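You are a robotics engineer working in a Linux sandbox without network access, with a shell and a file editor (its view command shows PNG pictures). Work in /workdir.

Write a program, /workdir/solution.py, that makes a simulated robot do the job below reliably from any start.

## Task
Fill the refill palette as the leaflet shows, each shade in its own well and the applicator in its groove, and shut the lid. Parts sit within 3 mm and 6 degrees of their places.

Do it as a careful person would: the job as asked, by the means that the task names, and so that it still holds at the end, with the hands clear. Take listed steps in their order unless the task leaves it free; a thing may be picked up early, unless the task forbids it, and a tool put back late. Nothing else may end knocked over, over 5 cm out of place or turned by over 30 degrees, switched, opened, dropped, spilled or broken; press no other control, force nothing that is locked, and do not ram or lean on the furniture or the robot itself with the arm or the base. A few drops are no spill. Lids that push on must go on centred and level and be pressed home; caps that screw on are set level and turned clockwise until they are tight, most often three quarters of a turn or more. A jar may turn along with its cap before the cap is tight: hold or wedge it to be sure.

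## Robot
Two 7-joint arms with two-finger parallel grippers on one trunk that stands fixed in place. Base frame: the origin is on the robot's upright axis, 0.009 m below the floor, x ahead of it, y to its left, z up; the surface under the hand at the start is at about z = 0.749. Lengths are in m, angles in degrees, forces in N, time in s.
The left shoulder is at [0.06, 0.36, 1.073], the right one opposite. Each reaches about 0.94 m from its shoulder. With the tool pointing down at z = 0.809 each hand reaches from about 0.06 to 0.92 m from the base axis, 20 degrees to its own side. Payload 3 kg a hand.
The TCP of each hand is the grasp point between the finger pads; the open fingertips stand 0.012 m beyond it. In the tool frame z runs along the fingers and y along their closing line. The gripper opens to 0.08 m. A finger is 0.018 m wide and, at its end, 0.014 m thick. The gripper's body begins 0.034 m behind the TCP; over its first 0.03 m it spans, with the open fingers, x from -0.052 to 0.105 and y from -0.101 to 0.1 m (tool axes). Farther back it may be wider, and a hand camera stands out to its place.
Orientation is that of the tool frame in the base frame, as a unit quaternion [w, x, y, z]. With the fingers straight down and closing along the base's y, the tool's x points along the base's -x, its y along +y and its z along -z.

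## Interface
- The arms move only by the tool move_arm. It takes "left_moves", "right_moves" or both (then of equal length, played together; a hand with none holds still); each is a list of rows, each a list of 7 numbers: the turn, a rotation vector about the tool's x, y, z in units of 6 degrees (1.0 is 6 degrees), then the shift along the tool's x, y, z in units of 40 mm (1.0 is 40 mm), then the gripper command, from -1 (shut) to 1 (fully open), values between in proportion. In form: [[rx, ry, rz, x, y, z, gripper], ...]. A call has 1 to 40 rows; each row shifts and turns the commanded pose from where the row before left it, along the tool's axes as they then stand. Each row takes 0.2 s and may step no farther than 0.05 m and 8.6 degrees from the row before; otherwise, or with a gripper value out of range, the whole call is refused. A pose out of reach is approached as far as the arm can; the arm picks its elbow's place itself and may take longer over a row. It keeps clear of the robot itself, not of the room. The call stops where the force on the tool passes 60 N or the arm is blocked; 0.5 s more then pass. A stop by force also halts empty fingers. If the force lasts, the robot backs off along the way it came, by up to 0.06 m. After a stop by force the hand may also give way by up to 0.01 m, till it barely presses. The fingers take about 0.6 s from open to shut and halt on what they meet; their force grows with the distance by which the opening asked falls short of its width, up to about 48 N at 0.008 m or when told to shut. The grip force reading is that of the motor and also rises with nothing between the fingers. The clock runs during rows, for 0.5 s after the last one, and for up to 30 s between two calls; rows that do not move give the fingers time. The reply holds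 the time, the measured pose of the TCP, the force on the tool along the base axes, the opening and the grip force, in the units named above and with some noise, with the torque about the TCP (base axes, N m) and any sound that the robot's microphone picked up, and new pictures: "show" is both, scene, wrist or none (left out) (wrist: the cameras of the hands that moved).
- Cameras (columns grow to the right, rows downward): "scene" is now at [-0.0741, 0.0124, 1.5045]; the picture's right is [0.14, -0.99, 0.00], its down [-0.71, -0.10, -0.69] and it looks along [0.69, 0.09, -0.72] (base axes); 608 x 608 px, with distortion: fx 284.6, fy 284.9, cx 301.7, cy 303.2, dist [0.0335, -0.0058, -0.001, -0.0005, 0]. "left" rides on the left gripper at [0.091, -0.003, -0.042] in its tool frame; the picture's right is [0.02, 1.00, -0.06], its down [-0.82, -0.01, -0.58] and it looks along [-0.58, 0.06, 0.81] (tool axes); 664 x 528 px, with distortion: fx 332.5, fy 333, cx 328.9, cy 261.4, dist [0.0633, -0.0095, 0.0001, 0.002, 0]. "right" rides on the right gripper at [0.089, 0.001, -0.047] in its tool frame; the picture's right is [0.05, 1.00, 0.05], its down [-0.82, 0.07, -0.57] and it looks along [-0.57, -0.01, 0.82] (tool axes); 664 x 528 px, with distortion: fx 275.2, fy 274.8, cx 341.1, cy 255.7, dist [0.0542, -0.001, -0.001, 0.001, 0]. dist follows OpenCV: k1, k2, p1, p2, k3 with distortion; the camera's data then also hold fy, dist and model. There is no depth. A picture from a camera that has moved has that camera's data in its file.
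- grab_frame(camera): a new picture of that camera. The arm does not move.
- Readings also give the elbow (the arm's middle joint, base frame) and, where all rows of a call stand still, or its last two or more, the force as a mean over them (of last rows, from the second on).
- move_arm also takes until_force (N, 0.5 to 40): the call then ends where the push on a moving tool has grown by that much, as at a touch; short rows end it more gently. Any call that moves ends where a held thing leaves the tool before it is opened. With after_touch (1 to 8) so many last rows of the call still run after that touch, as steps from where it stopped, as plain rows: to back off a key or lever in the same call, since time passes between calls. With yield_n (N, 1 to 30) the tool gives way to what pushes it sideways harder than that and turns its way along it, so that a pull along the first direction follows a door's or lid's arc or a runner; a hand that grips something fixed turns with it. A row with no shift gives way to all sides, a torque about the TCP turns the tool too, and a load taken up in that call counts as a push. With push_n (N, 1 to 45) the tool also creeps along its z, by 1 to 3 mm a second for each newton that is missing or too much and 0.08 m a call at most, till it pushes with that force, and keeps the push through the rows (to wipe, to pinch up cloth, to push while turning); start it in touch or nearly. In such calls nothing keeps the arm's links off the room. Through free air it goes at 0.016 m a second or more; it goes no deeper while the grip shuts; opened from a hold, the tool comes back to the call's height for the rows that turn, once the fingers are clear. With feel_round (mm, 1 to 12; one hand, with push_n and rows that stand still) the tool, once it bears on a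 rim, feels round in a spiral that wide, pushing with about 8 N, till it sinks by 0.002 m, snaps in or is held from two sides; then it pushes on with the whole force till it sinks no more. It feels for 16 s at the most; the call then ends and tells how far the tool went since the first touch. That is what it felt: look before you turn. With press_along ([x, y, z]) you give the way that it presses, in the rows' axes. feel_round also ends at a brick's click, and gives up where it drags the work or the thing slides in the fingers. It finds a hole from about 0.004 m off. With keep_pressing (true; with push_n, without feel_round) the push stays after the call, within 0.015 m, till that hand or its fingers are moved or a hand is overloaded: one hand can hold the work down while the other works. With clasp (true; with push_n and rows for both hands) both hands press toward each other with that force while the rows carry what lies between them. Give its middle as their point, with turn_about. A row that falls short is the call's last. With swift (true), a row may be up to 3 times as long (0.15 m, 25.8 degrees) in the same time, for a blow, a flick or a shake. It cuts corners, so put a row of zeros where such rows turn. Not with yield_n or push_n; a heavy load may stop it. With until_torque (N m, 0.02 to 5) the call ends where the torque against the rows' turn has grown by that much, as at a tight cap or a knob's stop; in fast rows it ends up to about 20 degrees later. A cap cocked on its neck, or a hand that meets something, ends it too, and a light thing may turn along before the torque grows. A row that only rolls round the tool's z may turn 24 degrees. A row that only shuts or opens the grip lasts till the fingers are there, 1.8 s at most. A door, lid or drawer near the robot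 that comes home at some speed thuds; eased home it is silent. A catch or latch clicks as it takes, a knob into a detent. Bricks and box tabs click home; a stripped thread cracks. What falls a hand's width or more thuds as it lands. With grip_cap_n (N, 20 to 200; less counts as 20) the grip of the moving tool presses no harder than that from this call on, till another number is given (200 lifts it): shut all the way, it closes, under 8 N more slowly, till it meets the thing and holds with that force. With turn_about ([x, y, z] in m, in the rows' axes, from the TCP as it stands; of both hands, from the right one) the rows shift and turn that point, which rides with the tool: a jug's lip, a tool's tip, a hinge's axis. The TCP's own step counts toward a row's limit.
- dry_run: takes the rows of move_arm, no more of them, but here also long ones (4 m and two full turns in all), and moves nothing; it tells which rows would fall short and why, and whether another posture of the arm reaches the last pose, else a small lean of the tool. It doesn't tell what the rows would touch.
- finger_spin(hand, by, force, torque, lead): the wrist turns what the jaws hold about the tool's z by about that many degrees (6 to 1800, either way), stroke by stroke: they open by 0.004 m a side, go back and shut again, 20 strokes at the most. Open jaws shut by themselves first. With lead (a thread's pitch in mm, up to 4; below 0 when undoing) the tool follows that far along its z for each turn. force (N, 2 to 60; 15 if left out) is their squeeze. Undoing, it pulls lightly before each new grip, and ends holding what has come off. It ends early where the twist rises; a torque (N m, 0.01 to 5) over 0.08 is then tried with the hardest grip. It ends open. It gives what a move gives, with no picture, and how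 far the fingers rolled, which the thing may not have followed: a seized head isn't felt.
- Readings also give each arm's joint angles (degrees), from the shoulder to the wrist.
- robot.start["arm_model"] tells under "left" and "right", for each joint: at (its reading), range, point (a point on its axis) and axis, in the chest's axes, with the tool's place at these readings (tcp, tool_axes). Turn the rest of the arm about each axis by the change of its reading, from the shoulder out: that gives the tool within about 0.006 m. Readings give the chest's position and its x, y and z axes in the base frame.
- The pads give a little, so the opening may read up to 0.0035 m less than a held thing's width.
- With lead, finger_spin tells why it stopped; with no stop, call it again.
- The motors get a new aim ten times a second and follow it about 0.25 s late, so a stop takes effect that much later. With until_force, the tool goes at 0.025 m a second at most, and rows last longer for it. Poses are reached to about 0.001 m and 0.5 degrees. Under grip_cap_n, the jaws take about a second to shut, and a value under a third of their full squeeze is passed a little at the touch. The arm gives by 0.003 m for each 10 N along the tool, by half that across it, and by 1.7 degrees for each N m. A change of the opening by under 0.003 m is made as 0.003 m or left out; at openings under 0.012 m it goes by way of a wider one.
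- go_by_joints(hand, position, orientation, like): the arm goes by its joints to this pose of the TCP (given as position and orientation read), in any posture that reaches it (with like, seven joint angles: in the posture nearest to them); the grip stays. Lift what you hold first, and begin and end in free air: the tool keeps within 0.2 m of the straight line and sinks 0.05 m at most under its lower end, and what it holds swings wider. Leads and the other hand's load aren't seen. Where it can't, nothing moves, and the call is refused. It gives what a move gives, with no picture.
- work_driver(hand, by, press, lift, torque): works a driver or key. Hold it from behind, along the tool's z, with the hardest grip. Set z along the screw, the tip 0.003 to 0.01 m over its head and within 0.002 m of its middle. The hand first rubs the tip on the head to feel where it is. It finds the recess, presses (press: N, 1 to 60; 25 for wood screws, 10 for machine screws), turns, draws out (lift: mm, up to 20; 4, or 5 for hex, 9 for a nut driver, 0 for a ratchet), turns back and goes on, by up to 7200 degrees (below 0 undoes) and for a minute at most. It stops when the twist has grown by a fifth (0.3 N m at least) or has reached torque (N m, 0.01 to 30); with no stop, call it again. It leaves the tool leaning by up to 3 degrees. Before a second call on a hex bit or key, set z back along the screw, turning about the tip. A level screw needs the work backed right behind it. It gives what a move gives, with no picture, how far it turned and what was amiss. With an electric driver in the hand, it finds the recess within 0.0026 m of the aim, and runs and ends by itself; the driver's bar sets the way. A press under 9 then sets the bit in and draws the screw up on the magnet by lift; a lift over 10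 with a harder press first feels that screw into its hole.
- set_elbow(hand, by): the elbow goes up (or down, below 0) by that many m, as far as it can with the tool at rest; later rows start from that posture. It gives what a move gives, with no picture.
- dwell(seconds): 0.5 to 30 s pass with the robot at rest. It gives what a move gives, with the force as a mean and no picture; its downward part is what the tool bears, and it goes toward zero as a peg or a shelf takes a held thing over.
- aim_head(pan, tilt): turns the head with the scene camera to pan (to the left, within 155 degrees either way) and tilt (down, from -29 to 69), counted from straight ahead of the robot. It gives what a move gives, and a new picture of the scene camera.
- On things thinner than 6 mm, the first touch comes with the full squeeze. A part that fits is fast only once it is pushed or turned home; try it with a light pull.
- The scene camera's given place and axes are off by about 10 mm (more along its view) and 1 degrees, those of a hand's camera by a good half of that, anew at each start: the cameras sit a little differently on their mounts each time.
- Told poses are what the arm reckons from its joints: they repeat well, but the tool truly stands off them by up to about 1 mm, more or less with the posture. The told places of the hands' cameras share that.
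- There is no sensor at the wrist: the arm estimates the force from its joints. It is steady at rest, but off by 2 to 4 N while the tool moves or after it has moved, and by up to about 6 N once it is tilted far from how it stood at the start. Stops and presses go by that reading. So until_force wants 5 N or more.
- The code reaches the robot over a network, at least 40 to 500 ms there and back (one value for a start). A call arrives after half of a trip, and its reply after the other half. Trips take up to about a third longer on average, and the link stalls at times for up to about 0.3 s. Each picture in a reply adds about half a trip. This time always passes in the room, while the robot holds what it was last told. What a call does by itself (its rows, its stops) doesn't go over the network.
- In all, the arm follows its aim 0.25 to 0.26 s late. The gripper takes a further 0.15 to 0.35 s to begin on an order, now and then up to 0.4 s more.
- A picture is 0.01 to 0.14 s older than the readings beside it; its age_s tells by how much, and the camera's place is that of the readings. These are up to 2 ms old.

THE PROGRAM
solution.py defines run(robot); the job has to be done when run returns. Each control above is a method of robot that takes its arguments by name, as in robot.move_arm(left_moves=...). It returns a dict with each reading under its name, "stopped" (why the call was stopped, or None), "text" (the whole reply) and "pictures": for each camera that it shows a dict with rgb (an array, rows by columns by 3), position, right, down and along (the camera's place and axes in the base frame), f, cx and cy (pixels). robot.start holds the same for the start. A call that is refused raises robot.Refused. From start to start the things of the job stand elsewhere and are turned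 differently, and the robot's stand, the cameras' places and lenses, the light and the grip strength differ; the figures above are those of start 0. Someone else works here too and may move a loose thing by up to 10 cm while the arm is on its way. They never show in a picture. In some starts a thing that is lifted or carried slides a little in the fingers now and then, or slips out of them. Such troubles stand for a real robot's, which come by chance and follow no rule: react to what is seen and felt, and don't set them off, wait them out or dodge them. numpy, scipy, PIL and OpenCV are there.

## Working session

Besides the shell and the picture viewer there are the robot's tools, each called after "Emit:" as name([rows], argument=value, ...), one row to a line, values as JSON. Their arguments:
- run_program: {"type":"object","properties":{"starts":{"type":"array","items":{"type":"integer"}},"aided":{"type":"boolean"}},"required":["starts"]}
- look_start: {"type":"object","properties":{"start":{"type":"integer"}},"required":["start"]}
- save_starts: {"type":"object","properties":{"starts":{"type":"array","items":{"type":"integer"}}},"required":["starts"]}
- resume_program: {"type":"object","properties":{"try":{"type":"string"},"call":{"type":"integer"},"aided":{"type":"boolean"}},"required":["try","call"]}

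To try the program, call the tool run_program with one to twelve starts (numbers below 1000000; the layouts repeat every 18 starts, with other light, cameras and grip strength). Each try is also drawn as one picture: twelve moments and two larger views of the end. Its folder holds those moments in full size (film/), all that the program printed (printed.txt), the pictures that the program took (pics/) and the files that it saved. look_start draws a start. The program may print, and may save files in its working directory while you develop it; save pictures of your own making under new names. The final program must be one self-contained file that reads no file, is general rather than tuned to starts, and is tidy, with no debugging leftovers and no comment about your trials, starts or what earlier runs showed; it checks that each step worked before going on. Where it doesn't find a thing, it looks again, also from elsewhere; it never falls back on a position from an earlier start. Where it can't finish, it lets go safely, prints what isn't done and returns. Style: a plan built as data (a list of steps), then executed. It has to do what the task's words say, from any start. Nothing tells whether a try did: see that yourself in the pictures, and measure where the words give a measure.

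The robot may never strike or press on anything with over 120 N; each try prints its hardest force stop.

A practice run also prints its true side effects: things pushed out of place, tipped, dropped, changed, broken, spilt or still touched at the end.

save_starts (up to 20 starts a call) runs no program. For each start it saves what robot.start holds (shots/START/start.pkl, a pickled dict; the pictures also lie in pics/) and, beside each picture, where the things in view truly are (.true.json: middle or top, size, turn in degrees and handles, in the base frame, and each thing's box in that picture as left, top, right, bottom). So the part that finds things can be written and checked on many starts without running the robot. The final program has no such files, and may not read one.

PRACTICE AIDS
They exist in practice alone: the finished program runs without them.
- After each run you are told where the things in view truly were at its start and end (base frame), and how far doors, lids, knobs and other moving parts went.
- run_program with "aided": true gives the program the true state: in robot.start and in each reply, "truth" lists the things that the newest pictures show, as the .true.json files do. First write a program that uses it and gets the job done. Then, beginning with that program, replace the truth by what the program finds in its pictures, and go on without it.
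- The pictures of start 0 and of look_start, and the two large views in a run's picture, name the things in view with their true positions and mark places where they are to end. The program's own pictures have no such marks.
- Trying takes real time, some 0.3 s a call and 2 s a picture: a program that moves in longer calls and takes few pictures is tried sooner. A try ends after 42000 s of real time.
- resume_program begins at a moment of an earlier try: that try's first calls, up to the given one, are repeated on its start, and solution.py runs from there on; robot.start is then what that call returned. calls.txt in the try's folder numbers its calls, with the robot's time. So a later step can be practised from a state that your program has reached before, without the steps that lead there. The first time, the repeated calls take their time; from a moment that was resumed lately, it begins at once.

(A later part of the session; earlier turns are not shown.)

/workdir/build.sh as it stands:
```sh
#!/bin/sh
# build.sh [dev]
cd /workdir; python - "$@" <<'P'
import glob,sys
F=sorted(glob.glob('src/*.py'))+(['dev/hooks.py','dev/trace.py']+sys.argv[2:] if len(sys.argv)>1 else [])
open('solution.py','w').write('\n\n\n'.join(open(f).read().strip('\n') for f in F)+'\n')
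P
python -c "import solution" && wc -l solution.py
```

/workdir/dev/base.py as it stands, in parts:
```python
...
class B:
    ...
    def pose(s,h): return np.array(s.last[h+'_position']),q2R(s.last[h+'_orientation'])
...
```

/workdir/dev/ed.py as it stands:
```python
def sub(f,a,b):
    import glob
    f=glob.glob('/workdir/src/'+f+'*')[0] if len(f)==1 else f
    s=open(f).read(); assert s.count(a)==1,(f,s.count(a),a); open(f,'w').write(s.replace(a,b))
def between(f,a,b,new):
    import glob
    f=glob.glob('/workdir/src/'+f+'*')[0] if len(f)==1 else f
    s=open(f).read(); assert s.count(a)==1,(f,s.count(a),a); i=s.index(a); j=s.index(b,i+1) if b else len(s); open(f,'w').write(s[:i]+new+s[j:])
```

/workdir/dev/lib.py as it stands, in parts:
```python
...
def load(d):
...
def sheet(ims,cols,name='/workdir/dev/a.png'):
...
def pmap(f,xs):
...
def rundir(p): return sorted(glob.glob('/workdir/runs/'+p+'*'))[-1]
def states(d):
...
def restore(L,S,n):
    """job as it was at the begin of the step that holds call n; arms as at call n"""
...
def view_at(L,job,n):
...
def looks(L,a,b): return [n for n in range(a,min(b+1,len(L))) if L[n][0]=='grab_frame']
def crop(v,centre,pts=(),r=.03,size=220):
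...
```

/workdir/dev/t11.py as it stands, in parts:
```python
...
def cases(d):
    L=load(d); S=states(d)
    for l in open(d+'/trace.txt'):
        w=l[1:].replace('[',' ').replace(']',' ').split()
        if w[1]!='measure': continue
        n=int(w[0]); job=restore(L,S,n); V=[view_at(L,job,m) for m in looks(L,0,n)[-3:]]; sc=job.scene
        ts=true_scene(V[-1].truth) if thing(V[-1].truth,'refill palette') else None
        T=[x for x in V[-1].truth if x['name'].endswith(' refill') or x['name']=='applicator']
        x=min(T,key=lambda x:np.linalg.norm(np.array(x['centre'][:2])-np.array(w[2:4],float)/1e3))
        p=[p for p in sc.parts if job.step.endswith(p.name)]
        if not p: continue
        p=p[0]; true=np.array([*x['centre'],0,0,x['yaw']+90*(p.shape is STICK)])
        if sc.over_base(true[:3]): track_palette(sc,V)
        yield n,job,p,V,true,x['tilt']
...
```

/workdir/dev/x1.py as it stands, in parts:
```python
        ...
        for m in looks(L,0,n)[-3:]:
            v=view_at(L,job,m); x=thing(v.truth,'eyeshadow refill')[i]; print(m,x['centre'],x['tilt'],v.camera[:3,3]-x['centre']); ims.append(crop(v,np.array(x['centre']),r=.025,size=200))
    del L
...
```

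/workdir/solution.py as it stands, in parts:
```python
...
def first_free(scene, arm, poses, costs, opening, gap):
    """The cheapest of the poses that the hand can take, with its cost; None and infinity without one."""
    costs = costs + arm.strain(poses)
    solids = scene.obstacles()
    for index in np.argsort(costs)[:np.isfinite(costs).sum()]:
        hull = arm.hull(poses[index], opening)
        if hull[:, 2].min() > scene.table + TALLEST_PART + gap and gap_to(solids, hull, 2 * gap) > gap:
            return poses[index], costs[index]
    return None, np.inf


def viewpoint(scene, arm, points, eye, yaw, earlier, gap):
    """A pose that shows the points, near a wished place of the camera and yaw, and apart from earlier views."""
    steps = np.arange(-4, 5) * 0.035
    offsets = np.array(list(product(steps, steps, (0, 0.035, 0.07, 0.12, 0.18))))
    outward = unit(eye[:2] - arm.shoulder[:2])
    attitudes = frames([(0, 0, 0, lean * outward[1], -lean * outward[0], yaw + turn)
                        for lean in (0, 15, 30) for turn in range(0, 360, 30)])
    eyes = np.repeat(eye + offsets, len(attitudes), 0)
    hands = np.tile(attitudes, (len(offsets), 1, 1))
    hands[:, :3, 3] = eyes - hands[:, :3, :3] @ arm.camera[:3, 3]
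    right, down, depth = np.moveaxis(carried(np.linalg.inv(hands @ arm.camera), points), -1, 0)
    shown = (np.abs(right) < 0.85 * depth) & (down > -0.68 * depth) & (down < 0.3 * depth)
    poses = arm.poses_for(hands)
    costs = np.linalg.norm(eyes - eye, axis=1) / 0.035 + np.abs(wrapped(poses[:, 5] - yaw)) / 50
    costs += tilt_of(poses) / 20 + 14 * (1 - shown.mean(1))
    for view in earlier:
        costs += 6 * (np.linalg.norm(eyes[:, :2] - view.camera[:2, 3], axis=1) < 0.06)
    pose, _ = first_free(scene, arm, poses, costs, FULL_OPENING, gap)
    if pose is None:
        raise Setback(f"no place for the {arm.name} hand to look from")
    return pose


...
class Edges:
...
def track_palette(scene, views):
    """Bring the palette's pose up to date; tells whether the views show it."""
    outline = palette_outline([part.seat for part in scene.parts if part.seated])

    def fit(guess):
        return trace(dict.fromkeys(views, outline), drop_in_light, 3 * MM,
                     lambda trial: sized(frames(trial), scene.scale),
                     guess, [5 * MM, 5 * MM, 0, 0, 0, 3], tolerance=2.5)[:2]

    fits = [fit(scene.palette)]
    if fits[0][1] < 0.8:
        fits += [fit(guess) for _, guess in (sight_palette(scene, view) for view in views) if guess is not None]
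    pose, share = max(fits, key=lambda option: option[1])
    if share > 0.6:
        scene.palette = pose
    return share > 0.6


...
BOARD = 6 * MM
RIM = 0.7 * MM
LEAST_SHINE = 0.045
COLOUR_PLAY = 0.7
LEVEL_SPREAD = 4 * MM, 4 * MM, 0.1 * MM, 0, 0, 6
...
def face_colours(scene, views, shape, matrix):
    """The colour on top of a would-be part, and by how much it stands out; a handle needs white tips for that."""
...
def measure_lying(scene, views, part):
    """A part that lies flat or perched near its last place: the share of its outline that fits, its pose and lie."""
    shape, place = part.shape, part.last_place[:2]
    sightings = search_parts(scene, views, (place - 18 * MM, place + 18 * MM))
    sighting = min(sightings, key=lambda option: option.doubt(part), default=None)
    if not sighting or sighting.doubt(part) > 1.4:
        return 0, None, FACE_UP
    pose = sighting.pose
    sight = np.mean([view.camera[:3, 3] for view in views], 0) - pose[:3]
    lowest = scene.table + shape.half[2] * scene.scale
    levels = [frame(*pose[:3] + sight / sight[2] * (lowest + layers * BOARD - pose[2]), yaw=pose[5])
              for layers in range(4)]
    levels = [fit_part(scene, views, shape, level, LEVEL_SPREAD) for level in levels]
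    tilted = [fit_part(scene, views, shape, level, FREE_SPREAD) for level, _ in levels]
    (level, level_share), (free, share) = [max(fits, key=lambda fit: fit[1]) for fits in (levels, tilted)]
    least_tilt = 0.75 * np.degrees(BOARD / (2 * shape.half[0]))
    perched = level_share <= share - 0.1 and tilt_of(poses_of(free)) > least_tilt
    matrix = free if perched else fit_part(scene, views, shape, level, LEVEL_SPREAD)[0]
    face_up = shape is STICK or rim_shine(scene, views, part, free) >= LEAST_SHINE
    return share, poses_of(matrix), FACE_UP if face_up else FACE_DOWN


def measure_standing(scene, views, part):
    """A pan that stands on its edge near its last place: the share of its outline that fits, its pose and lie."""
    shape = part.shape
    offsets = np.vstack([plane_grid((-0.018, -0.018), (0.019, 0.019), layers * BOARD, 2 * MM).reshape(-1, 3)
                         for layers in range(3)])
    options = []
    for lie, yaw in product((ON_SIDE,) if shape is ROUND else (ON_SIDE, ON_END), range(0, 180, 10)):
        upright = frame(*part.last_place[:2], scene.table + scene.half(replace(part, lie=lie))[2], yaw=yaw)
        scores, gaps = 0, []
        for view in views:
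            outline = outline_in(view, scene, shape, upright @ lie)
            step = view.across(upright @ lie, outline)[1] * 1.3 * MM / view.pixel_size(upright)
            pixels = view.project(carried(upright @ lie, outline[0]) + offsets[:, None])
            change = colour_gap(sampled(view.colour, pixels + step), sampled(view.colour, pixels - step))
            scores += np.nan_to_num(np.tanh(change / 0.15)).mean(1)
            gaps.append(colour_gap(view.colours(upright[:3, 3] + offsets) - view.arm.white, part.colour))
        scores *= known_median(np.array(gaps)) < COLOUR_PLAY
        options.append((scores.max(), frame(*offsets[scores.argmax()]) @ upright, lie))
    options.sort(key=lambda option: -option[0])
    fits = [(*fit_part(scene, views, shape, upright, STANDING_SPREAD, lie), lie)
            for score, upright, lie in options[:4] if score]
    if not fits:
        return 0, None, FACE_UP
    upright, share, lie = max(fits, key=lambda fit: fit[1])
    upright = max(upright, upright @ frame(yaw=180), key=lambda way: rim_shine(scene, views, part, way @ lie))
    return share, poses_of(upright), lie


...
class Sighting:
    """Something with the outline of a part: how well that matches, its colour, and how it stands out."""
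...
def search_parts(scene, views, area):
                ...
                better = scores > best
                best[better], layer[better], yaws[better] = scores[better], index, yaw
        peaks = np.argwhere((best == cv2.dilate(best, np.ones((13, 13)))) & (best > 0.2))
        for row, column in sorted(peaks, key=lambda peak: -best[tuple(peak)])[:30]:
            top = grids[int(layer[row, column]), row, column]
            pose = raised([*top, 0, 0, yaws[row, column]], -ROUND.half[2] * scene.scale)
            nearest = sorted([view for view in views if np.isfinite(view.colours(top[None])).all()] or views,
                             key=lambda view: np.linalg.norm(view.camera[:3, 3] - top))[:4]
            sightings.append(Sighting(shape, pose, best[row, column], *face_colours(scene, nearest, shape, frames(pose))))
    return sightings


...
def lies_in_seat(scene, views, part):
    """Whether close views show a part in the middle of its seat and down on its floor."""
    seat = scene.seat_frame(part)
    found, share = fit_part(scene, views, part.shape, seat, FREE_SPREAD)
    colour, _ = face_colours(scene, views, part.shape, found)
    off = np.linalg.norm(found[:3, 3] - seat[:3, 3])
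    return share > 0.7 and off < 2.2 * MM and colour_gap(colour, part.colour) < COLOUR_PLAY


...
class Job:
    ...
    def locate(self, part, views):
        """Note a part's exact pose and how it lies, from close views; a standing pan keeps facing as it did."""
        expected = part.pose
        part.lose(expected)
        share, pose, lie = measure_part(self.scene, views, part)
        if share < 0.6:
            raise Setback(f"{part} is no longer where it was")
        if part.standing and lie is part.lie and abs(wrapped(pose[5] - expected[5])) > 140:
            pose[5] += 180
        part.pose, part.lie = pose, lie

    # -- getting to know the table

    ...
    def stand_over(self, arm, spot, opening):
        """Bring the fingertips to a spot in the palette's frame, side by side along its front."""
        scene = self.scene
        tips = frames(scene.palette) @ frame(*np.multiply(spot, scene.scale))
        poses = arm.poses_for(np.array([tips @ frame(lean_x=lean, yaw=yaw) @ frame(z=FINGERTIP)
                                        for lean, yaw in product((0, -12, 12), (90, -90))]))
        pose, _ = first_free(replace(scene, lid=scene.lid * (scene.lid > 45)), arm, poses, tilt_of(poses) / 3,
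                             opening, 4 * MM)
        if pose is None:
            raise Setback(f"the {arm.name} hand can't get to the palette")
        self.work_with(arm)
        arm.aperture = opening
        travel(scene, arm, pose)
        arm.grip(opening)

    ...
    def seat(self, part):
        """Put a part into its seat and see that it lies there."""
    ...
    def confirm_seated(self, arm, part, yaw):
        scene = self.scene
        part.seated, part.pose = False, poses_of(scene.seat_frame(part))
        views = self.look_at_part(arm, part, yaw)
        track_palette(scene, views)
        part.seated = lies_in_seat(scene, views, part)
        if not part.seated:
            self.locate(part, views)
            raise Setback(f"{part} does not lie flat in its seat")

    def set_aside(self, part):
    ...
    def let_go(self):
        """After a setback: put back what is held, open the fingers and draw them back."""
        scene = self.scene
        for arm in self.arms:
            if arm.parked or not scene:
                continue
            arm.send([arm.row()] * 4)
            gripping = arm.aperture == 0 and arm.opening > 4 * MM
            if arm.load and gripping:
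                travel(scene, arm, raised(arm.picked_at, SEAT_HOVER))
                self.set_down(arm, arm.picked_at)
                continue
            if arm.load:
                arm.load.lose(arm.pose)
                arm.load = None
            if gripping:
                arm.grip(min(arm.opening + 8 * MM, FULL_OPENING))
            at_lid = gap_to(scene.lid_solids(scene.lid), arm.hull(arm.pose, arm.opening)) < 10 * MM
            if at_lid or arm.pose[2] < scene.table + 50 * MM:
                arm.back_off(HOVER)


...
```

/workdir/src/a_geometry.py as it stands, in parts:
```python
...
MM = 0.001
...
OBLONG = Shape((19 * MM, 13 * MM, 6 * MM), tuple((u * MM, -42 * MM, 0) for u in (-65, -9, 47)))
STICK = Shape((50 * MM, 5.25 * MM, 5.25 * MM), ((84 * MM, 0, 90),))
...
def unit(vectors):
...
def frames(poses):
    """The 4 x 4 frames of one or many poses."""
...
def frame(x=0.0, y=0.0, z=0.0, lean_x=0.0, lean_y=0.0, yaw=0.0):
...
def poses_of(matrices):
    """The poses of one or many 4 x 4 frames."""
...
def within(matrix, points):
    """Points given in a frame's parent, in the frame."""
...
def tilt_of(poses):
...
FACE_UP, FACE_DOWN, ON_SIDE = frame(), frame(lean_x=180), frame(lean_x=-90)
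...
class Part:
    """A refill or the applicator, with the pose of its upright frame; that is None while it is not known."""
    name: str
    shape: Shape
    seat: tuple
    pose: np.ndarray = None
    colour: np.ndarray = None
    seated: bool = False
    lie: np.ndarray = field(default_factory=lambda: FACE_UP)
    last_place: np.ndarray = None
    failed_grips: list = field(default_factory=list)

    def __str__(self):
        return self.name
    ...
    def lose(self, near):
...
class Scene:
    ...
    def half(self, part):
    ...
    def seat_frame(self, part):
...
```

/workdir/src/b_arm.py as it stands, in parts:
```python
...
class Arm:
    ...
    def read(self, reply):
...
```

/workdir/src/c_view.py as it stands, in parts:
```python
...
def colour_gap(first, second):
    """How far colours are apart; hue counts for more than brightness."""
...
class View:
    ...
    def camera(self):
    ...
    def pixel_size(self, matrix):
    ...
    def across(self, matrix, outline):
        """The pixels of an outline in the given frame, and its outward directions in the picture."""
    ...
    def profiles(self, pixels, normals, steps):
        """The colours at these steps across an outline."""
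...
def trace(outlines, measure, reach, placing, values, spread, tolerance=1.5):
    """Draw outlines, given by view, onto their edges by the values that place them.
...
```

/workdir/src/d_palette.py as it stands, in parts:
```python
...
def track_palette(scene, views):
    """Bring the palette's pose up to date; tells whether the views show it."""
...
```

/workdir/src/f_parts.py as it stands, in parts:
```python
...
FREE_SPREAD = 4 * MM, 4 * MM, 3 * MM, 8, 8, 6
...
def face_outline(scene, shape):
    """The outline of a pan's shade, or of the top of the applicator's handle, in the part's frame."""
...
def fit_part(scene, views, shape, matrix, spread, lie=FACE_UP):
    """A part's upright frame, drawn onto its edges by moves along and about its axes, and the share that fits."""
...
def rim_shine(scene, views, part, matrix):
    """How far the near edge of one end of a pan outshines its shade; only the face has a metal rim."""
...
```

```bash
cd /workdir && sed -i "s/x=thing(v.truth,'eyeshadow refill')\[i\]/x=min(thing(v.truth,'eyeshadow refill'),key=lambda x:-x['tilt'] if '34' in run else np.hypot(x['centre'][0]-.595,x['centre'][1]-.109))/" dev/x1.py && python dev/x1.py; python dev/calls.py 023_start34 573 596 | grep -v look | cut -c1-150
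```

```text
573 r 1 [ 675.  -403.5  762.8    9.7   -4.1   68.7] op38.0 F [-1  2  0]  ([676, -403, 752], 0) 
574 r 1 [ 676.  -402.4  762.2    9.2   -3.5   68.1] op38.0 F [0 1 0]  ([676, -403, 752], 0) 
575 r 1 20 [ 675.8 -402.6  761.8    9.2   -3.5   68.2] op24.6 F [ 0  2 -1]  ([676, -403, 752], 0) 
576 r 2 [ 675.5 -403.5  776.6    9.2   -3.5   68.7] op24.6 F [-1  2 -1]  ([675, -404, 767], 0) 
577 r 3 [ 612.4 -384.2  779.9    9.2   -3.7   68.7] op24.6 F [ 0  2 -2]  ([612, -385, 771], 0) 
578 r 4 [ 583.8 -317.7  781.9    9.7   -3.5   69.1] op32.7 F [-1  1  0]  ([594, -353, 752], 0) 
579 r 4 [ 583.6 -317.5  781.8    9.7   -3.5   69.2] op32.7 F [-1  1  0]  ([594, -353, 752], 0) 
580 r 4 [ 581.3 -324.3  816.9    9.6   -3.7   69.2] op32.7 F [ 0  2 -1]  ([594, -353, 752], 0) 
581 r 9 [ 532.4 -255.2  928.5   -0.3   -0.    14.3] op80.0 F [-1  1  0]  ([589, -265, 752], 0) 
583 r 6 [ 505.4 -302.9  928.3    0.5   -0.1   55. ] op80.0 F [-1  1  1]  ([589, -265, 752], 0) 
585 r 6 [ 548.8 -324.2  808.8   -0.     0.3   60. ] op80.0 F [-1  2  1]  ([594, -353, 752], 0) 
587 r 4 [ 608.6 -272.2  829.7   -0.3    0.2   30.1] op80.0 F [ 0  2 -1]  ([627, -280, 752], 0) 
589 r 5 [ 668.6 -373.7  829.6    0.2   -0.2   29.7] op80.0 F [-2  2  0]  ([594, -353, 752], 0) 
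591 r 1 20 [ 668.7 -374.1  829.7    0.2   -0.2   29.7] op49.9 F [-1  2  0]  ([594, -353, 752], 0) 
592 r 7 [ 594.8 -351.4  801.2    0.1   -0.2  -20.9] op49.9 F [0 1 1]  ([594, -353, 752], 0) 
594 r 10 6 [ 595.  -351.1  764.2   -0.2    0.2  -20.7] op49.9 F [-2  1  3]  ([594, -353, 752], 0) 
595 r 1 20 [ 595.  -351.   764.2   -0.1    0.4  -20.8] op36.3 F [-1  2  3]  ([594, -352, 752], 0) 
596 r 2 [ 593.7 -352.   777.3   -0.    -0.1  -20.8] op36.3 F [0 2 0]  ([594, -353, 766], 0) Traceback (most recent call last):
  File "/workdir/dev/x1.py", line 10, in <module>
    v=view_at(L,job,m); x=min(thing(v.truth,'eyeshadow refill'),key=lambda x:-x['tilt'] if '34' in run else np.hypot(x['centre'][0]-.595,x['centre'][1]-.109)); print(m,x['centre'],x['tilt'],v.camera[:3,3]-x['centre']); ims.append(crop(v,np.array(x['centre']),r=.025,size=200))
                          ~~~^^^^^^^^^^^^^^^^^^^^^^^^^^^^^^^^^^^^^^^^^^^^^^^^^^^^^^^^^^^^^^^^^^^^^^^^^^^^^^^^^^^^^^^^^^^^^^^^^^^^^^^^^^^^^^^^^^^^^^^^^^^^^^^^^
ValueError: min() iterable argument is empty
```

View /workdir/dev/a.png

```text
The path /workdir/dev/a.png does not exist. Please provide a valid path.
```

```bash
cd /workdir && cat > dev/x1.py <<'EOF'
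exec(open('/workdir/dev/lib.py').read())
np.set_printoptions(linewidth=200,suppress=True,precision=3)
ims=[]
for run,ns in ('023_start34',(197,219)),('023_start20',(78,)),('023_start24',(301,)):
    d=rundir(run); L=load(d); S=states(d)
    for n in ns:
        job=restore(L,S,n); sc=job.scene; p=[p for p in sc.parts if job.step.endswith(p.name)][0]
        c=sc.seat_frame(p)[:3,3] if n==219 else p.pose[:3]
        for m in looks(L,0,n)[-3:]:
            v=view_at(L,job,m); print(m,v.camera[:3,3]-c,p.colour); ims.append(crop(v,c,r=.025,size=200))
    del L
sheet(ims,6)
EOF
python dev/x1.py
```

```text
193 [ 0.012 -0.104  0.102] [ 0.041 -0.21  -1.042]
195 [-0.051 -0.041  0.123] [ 0.041 -0.21  -1.042]
197 [ 0.07  -0.032  0.122] [ 0.041 -0.21  -1.042]
215 [ 0.102 -0.025  0.102] [ 0.041 -0.21  -1.042]
217 [ 0.021 -0.063  0.122] [ 0.041 -0.21  -1.042]
219 [0.053 0.055 0.122] [ 0.041 -0.21  -1.042]
74 [-0.093 -0.03   0.09 ] [ 0.044 -0.518 -0.273]
76 [-0.05   0.044  0.112] [ 0.044 -0.518 -0.273]
78 [-0.016 -0.072  0.11 ] [ 0.044 -0.518 -0.273]
297 [ 0.032 -0.096  0.098] [-0.545 -0.539 -0.509]
299 [-0.047 -0.056  0.118] [-0.545 -0.539 -0.509]
301 [ 0.068 -0.015  0.117] [-0.545 -0.539 -0.509]
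```

View /workdir/dev/a.png

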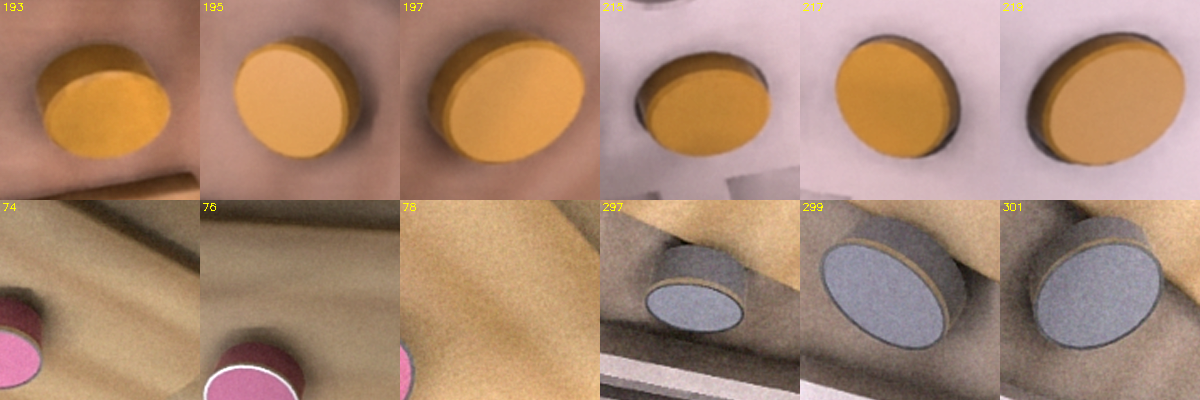

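```bash
cd /workdir && cat > dev/t16.py <<'EOF'
exec(open('/workdir/dev/lib.py').read())
def one(d):
    out=[]; L=load(d); S=states(d)
    for l in open(d+'/trace.txt'):
        w=l[1:].replace('[',' ').replace(']',' ').split()
        if w[1] not in('measure','inseat'): continue
        n=int(w[0]); job=restore(L,S,n); sc=job.scene; p=[p for p in sc.parts if job.step.endswith(p.name)]
        if not p or p[0].shape is STICK: continue
        p=p[0]; V=[view_at(L,job,m) for m in looks(L,0,n)[-3:]]
        if w[1]=='inseat': track_palette(sc,V)
        c=np.array(w[2:4],float)/1e3 if w[1]=='measure' else sc.seat_frame(p)[:2,3]
        T=[x for v in V for x in v.truth if x['name'].endswith(' refill') and np.linalg.norm(x['centre'][:2]-c)<.012]
        if not T or 30<T[0]['tilt']<150: continue
        x=T[0]; lean=np.array(w[5:7],float) if w[1]=='measure' else (0,0)
        m,share=fit_part(sc,V,p.shape,frames(np.r_[x['centre'],lean,x['yaw']]),FREE_SPREAD)
        if share<.7: continue
        pts,ow=face_outline(sc,p.shape); prof=[]; near=[]
        for v in V:
            prof.append(v.profiles(*v.across(m,(pts,ow)),np.linspace(-3.5,3.5,29)*MM/v.pixel_size(m))-v.arm.white); near.append((unit(within(m,v.camera[:3,3])-pts)*ow).sum(1))
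        out.append(dict(d=d,n=n,name=p.name,tilt=x['tilt'],prof=prof,near=near,col=p.colour,seat=w[1]=='inseat',shine=rim_shine(sc,V,p,m),crops=[crop(v,m[:3,3],r=.028 if p.shape is OBLONG else .02,size=130) for v in V]))
    return out
R=sum(pmap(one,sum([sorted(glob.glob('runs/'+a+'*')) for a in sys.argv[2:]],[])),[])
pickle.dump(R,open(sys.argv[1],'wb')); print(len(R),sum(r['tilt']>90 for r in R))
EOF
time python dev/t16.py data/shine.pkl 015 016 018 019 02; cat > dev/x2.py <<'EOF'
exec(open('/workdir/dev/lib.py').read())
np.set_printoptions(linewidth=200,suppress=True,precision=3)
R=sum([pickle.load(open(f,'rb')) for f in glob.glob('data/shine*.pkl')],[]); dn=np.array([r['tilt']>90 for r in R]); seat=np.array([r['seat'] for r in R])
def dev(P,ext):
    P=np.exp(P); a,b=P[:,:5].mean(1,keepdims=True),P[:,-5:].mean(1,keepdims=True); M=P[:,7:-7]
    t=np.clip(((M-a)*(b-a)).sum(-1,keepdims=True)/(((b-a)**2).sum(-1,keepdims=True)+1e-6),-ext,1+ext)
    return np.log(M)-np.log(np.maximum(a+t*(b-a),.02))
def feat(r,kind,pc,nm,ext):
    out=[]
    for P,near in zip(r['prof'],r['near']):
        ok=np.isfinite(P).all((1,2))&(near>nm)
        if ok.sum()<6: continue
        D=dev(P[ok],ext); D=(D+np.roll(D,1,0)+np.roll(D,-1,0))/3
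        out.append(np.percentile((np.linalg.norm(D,axis=-1) if kind=='e' else colour_gap(D,0)).max(1),pc))
    return out or [np.nan]
if __name__=='__main__':
  for kind,pc,nm,ext in product('ec',(50,80),(.15,-1),(0,.15)):
    F=[feat(r,kind,pc,nm,ext) for r in R]
    for agg in np.mean,np.median:
        f=np.array([agg(x) for x in F]); dark=np.array([-r['col'].min() for r in R]); g=f/(.6+np.maximum(dark,0))
        print(kind,pc,nm,ext,agg.__name__,'down',np.sort(g[dn])[-3:],'up',np.sort(g[~dn&~seat])[:4],(g[~dn]<=g[dn].max()).sum())
  g=np.array([r['shine'] for r in R]); print('now',np.sort(g[dn])[-3:],np.sort(g[~dn&~seat])[:6],(g[~dn]<=g[dn].max()).sum())
EOF
python dev/x2.py | sort -t']' -k3 -n | head -14
```

```text
673 9
now [0.005 0.007 0.027] [-0.049  0.016  0.066  0.131  0.157  0.163] 3
e 50 0.15 0 mean down [0.138 0.142 0.179] up [0.097 0.099 0.107 0.116] 35
c 80 -1 0 mean down [0.153 0.158 0.174] up [0.11  0.12  0.122 0.128] 37
c 80 -1 0.15 mean down [0.159 0.162 0.175] up [0.098 0.118 0.122 0.123] 40
c 50 0.15 0 mean down [0.129 0.13  0.16 ] up [0.08  0.088 0.096 0.117] 42
c 50 0.15 0.15 mean down [0.13 0.13 0.16] up [0.074 0.083 0.088 0.115] 49
e 80 -1 0.15 mean down [0.232 0.236 0.268] up [0.103 0.103 0.103 0.12 ] 49
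c 80 0.15 0 mean down [0.166 0.18  0.188] up [0.094 0.119 0.126 0.126] 51
e 50 0.15 0.15 mean down [0.136 0.141 0.179] up [0.063 0.077 0.094 0.096] 51
e 50 0.15 0 median down [0.15  0.161 0.166] up [0.094 0.096 0.097 0.102] 53
e 80 -1 0 mean down [0.233 0.261 0.321] up [0.115 0.122 0.145 0.153] 53
c 80 0.15 0.15 mean down [0.165 0.18  0.187] up [0.083 0.101 0.121 0.125] 55
c 80 -1 0 median down [0.155 0.171 0.183] up [0.115 0.12  0.129 0.137] 60
e 80 -1 0.15 median down [0.232 0.235 0.25 ] up [0.102 0.11  0.113 0.12 ] 60
real	1m8.534s
user	2m6.503s
sys	0m2.934s
```

```bash
cd /workdir && cat > dev/x1.py <<'EOF'
__name__='x'; exec(open('/workdir/dev/x2.py').read())
def trough(r,pc=50):
    out=[]
    for P,near in zip(r['prof'],r['near']):
        ok=np.isfinite(P).all((1,2))&(near<-.15)
        if ok.sum()<6: continue
        L=P[ok].mean(-1); out.append(np.percentile(np.minimum(L[:,:7].min(1),L[:,-7:].min(1))-L[:,8:-8].min(1),pc))
    return np.mean(out)
g=np.array([r['shine'] for r in R]); t=np.array([trough(r) for r in R])
print('down',t[dn].round(2))
for i in np.argsort(g)[:20]:
    if not dn[i]: r=R[i]; print(r['d'][5:],r['n'],r['name'],r['tilt'],r['seat'],round(g[i],3),round(t[i],3))
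EOF
python dev/x1.py; awk '($1=="!"?$2:$1)>=300' runs/023_start24/trace.txt | grep -A3 "STEP.*eyeshadow 5" | cut -c1-120 | head -12
```

```text
down [-0.    0.03  0.02  0.01  0.02  0.02  0.04  0.   -0.  ]
022_start34 404 oblong refill 3 0 False -0.049 -0.014
023_start24 737 oblong refill 3 0 True 0.015 0.052
023_start24 301 eyeshadow 5 17 False 0.016 0.072
018_start9 497 oblong refill 3 0 False 0.066 0.043
020_start35 224 eyeshadow 6 0 True 0.084 0.06
020_start21 356 eyeshadow 2 0 False 0.131 0.133
020_start35 316 oblong refill 1 0 False 0.157 0.033
021_start28 354 oblong refill 1 0 False 0.163 0.018
020_start21 205 eyeshadow 6 0 False 0.177 0.101
019_start10 297 oblong refill 1 0 False 0.182 0.01
020_start21 467 oblong refill 1 0 True 0.192 0.156
  426 STEP set aside eyeshadow 5 cpu 381
  435 measure [ 636.3 -101.8   10.1  -19.5    2.8   -0. ] 0.99 up 0.28 [-0.7 -0.8  0.9  0.  -0.3]
  438 shift eyeshadow 5 0.30 1.00 0.29
  442 took right 0.75 [-19.5   2.8  60. ] -1.07
--
  476 STEP set aside eyeshadow 5 cpu 407
  482 measure [ 603.9 -194.7   11.3    0.     0.     0. ] 1.00 up 0.70 [-0.1 -0.7  0.1  0.   0. ]
  487 shift eyeshadow 5 0.31 1.00 0.10
  491 took right 0.08 [  0.   0. 120.] -1.07
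--
  495 STEP seat eyeshadow 5 cpu 414
  501 measure [ 602.2 -195.2   12.1    0.     0.     0. ] 1.00 up 0.75 [-0.8 -0.2  0.9  0.   0. ]
```

```bash
cd /workdir && cat > dev/e1.py <<'EOF'
exec(open('/workdir/dev/ed.py').read())
sub('f','LEAST_SHINE = 0.045','LEAST_SHINE = 0.1')
between('f','    pose = sighting.pose\n','def measure_standing(','''    sight = np.mean([view.camera[:3, 3] for view in views], 0) - sighting.pose[:3]
    heights = scene.table + shape.half[2] * scene.scale + np.arange(4) * BOARD

    def level_fits(pose):
        guesses = [frame(*pose[:3] + sight / sight[2] * (height - pose[2]), yaw=pose[5]) for height in heights]
        return [fit_part(scene, views, shape, guess, LEVEL_SPREAD) for guess in guesses]

    free, share = best_fit(fit_part(scene, views, shape, level, FREE_SPREAD) for level, _ in level_fits(sighting.pose))
    level, level_share = best_fit(level_fits(poses_of(free)))
    perched = level_share < share - 0.1 and tilt_of(poses_of(free)) > 0.75 * np.degrees(BOARD / (2 * shape.half[0]))
    face_down = part.tumbled and shape is not STICK and rim_shine(scene, views, part, free) < LEAST_SHINE
    return share, poses_of(free if perched else level), FACE_DOWN if face_down else FACE_UP


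''')
sub('f','upright, share, lie = max(fits, key=lambda fit: fit[1])','upright, share, lie = best_fit(fits)')
sub('d','pose, share = max(fits, key=lambda option: option[1])','pose, share = best_fit(fits)')
open('src/c_view.py','a').write('''

def best_fit(fits):
    """Of several results of tracing, the one with the largest share."""
    return max(fits, key=lambda fit: fit[1])
''')
sub('f','''    """Whether close views show a part in the middle of its seat and down on its floor."""''','''    """Whether close views show a part face up in the middle of its seat and down on its floor."""''')
sub('f','''    off = np.linalg.norm(found[:3, 3] - seat[:3, 3])
''','''    if part.tumbled and part.shape is not STICK and rim_shine(scene, views, part, found) < LEAST_SHINE / 3:
        return False
    off = np.linalg.norm(found[:3, 3] - seat[:3, 3])
''')
sub('f','off < 2.2 * MM','off < 2.6 * MM')
sub('a','''    seated: bool = False
''','''    seated: bool = False
    tumbled: bool = False
''')
sub('g','''        part.pose, part.lie = pose, lie
''','''        part.pose, part.lie = pose, lie
        part.tumbled |= part.standing
''')
sub('g','''        if not part.seated:
            self.locate(part, views)
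''','''        if not part.seated:
            part.tumbled = True
            self.locate(part, views)
''')
sub('g','''                arm.load.lose(arm.pose)
                arm.load = None
''','''                arm.load.lose(arm.pose)
                arm.load.tumbled = True
                arm.load = None
''')
sub('b','''"""The cheapest of the poses that the hand can take, with its cost; None and infinity without one."""''','''"""The cheapest of the poses that the hand can take; None without one."""''')
sub('b','''            return poses[index], costs[index]
    return None, np.inf''','''            return poses[index]
    return None''')
sub('b','pose, _ = first_free','pose = first_free')
sub('g','''        pose, _ = first_free(replace(scene, lid=scene.lid * (scene.lid > 45)), arm, poses, tilt_of(poses) / 3,
                             opening, 4 * MM)
''','''        lid = scene.lid if scene.lid > 45 else 0
        pose = first_free(replace(scene, lid=lid), arm, poses, tilt_of(poses) / 3, opening, 4 * MM)
''')
EOF
python dev/e1.py; sed -i "s/x=min(T,key=lambda x:np.linalg.norm(np.array(x\['centre'\]\[:2\])-np.array(w\[2:4\],float)\/1e3))/T=[x for x in T if np.linalg.norm(np.array(x['centre'][:2])-np.array(w[2:4],float)\/1e3)<.015]\n        if not T: continue\n        x=T[0]/" dev/t11.py; time python dev/t11.py 02 | cut -c1-130 | tail -20; sed -n 1,94p src/a_geometry.py; ./build.sh; awk 'length>120{print FILENAME": "FNR}' src/*.py; python -m pyflakes solution.py 2>&1 | head
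```

```text
020_start21 70 eyeshadow 8 [ 0.  -0.5 -2.   0.   0. ] (0, False, '', 0.94)
020_start21 473 applicator [ 0.7  1.3 -2.2  0.6  0. ] (0, False, '', 1.0)
021_start26 100 eyeshadow 1 [0.5 0.2 1.9 0.  0. ] (0, False, '', 1.0)
021_start26 155 eyeshadow 4 [1.1 0.7 1.9 0.  0. ] (0, False, '', 1.0)
021_start26 303 oblong refill 1 [ 0.4  0.4  1.8 -0.2  0. ] (0, False, '', 0.99)
021_start31 405 applicator [ 1.  -0.2 -1.9  0.2  0. ] (0, False, '', 0.98)
022_start25 417 applicator [ -0.6  -0.1   0.6  20.7 -90. ] (90, False, '', 0.95)
022_start27 141 eyeshadow 5 [ 2.7  0.2 -0.   0.   0. ] (0, False, '', 0.93)
023_start20 256 eyeshadow 1 [  0.2  -0.8  -1.8   0.  -90. ] (90, False, 'standing', 0.94)
023_start20 466 eyeshadow 1 [  0.6  -1.1  -0.6   0.  -90. ] (90, False, 'standing', 0.81)
023_start24 574 oblong refill 1 [-0.8 -1.3  1.8 -0.8  0.2] (14, False, '', 0.87)
023_start24 769 applicator [  -0.5   -0.4   -0.8   -0.4 -180. ] (180, False, '', 0.98)
023_start34 441 eyeshadow 3 [ 0.2  2.5 -0.8  0.   0. ] (0, False, '', 0.9)
267 rms [ 0.71  0.97  0.73  1.29 14.58] share [0.83  0.915 0.97 ]
"""Fill the refill palette as its leaflet shows and shut the lid.

The hand cameras find the palette, are calibrated on it, read the leaflet and find the
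parts. From that a plan is built as a list of steps. Every step checks its outcome; after
a failed step the robot looks again and plans the rest anew.

Lengths are in metres and angles in degrees. A pose is (x, y, z, lean about x, lean about
y, yaw). A hand's frame sits at the TCP with z up the hand, y along the closing line and
x away from the camera. Sizes of things are nominal; their common scale is measured.
"""
from collections import Counter
from dataclasses import dataclass, field, replace
from itertools import product

import cv2
import numpy as np
from scipy.optimize import least_squares, linear_sum_assignment
from scipy.spatial.transform import Rotation

MM = 0.001


@dataclass(frozen=True)
class Shape:
    """A kind of part: half its size, and its seats in the palette as (u, v, yaw)."""
    half: tuple
    seats: tuple
    turns: tuple = (0, 180)


# The palette's frame sits in the middle of its top; u runs to the groove, v to the hinge.
ROUND = Shape((13 * MM, 13 * MM, 6 * MM),
              tuple((u * MM, v * MM, 0) for v in (42, 0) for u in (-72, -30, 12, 54)),
              tuple(range(0, 360, 15)))
OBLONG = Shape((19 * MM, 13 * MM, 6 * MM), tuple((u * MM, -42 * MM, 0) for u in (-65, -9, 47)))
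STICK = Shape((50 * MM, 5.25 * MM, 5.25 * MM), ((84 * MM, 0, 90),))
BASE_HALF = np.array([100, 68, 6]) * MM
WELL_DEPTH = 6 * MM
BETWEEN_ROWS = 21 * MM
HINGE = 70 * MM
LID_LENGTH = 138 * MM
LID_HEIGHT = 13 * MM
TAB_LENGTH = 12 * MM
TAB_HALF_WIDTH = 22 * MM
TAB_HEIGHT = 10.5 * MM
LEAFLET_HALF = np.array([210, 150]) * MM

FINGERTIP = 12 * MM
FINGER_HALF_WIDTH = 9 * MM
FINGER_THICKNESS = 14 * MM
FULL_OPENING = 80 * MM


class Setback(Exception):
    """A step did not come out as planned."""


# ---------------------------------------------------------------- geometry

def unit(vectors):
    return vectors / np.maximum(np.linalg.norm(vectors, axis=-1, keepdims=True), 1e-12)


def wrapped(angles, period=360):
    return (angles + period / 2) % period - period / 2


def frames(poses):
    """The 4 x 4 frames of one or many poses."""
    poses = np.asarray(poses, float)
    flat = poses.reshape(-1, 6)
    lean = Rotation.from_rotvec(flat[:, 3:] * [1, 1, 0], degrees=True)
    yaw = Rotation.from_rotvec(flat[:, 3:] * [0, 0, 1], degrees=True)
    result = np.tile(np.eye(4), (len(flat), 1, 1))
    result[:, :3, :3] = lean.as_matrix() @ yaw.as_matrix()
    result[:, :3, 3] = flat[:, :3]
    return result.reshape(*poses.shape[:-1], 4, 4)


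def frame(x=0.0, y=0.0, z=0.0, lean_x=0.0, lean_y=0.0, yaw=0.0):
    return frames([x, y, z, lean_x, lean_y, yaw])


def poses_of(matrices):
    """The poses of one or many 4 x 4 frames."""
    up = matrices[..., :3, 2]
    poses = np.zeros((*up.shape[:-1], 6))
    poses[..., :3] = matrices[..., :3, 3]
    tilt = np.degrees(np.arccos(np.clip(up[..., 2:], -1, 1)))
    poses[..., 3:5] = unit(np.stack([1e-9 - up[..., 1], up[..., 0]], -1)) * tilt
    rest = np.swapaxes(frames(poses)[..., :3, :3], -1, -2) @ matrices[..., :3, :3]
    poses[..., 5] = np.degrees(np.arctan2(rest[..., 1, 0], rest[..., 0, 0]))
    return poses

1833 solution.py
src/f_parts.py: 210
python3.13: No module named pyflakes
real	4m9.943s
user	6m43.269s
sys	0m2.030s
```

```bash
cd /workdir && cat > dev/e1.py <<'EOF'
exec(open('/workdir/dev/ed.py').read())
sub('f','''            sightings.append(Sighting(shape, pose, best[row, column], *face_colours(scene, nearest, shape, frames(pose))))
''','''            colour, contrast = face_colours(scene, nearest, shape, frames(pose))
            sightings.append(Sighting(shape, pose, best[row, column], colour, contrast))
''')
EOF
python dev/e1.py; ./build.sh; python - <<'EOF'
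import ast,re,collections
s=open('solution.py').read(); c=collections.Counter(re.findall(r'[A-Za-z_]\w*',s)); t=ast.parse(s)
names={n.name for n in ast.walk(t) if isinstance(n,(ast.FunctionDef,ast.ClassDef))}|{n.id for n in ast.walk(t) if isinstance(n,ast.Name)}
print('used once:',[n for n in names if c[n]==1 and n not in dir(__builtins__)])
print([w for w in('truth','open(','pickle','inject') if w in s])
EOF
```

```text
1834 solution.py
used once: []
[]
```

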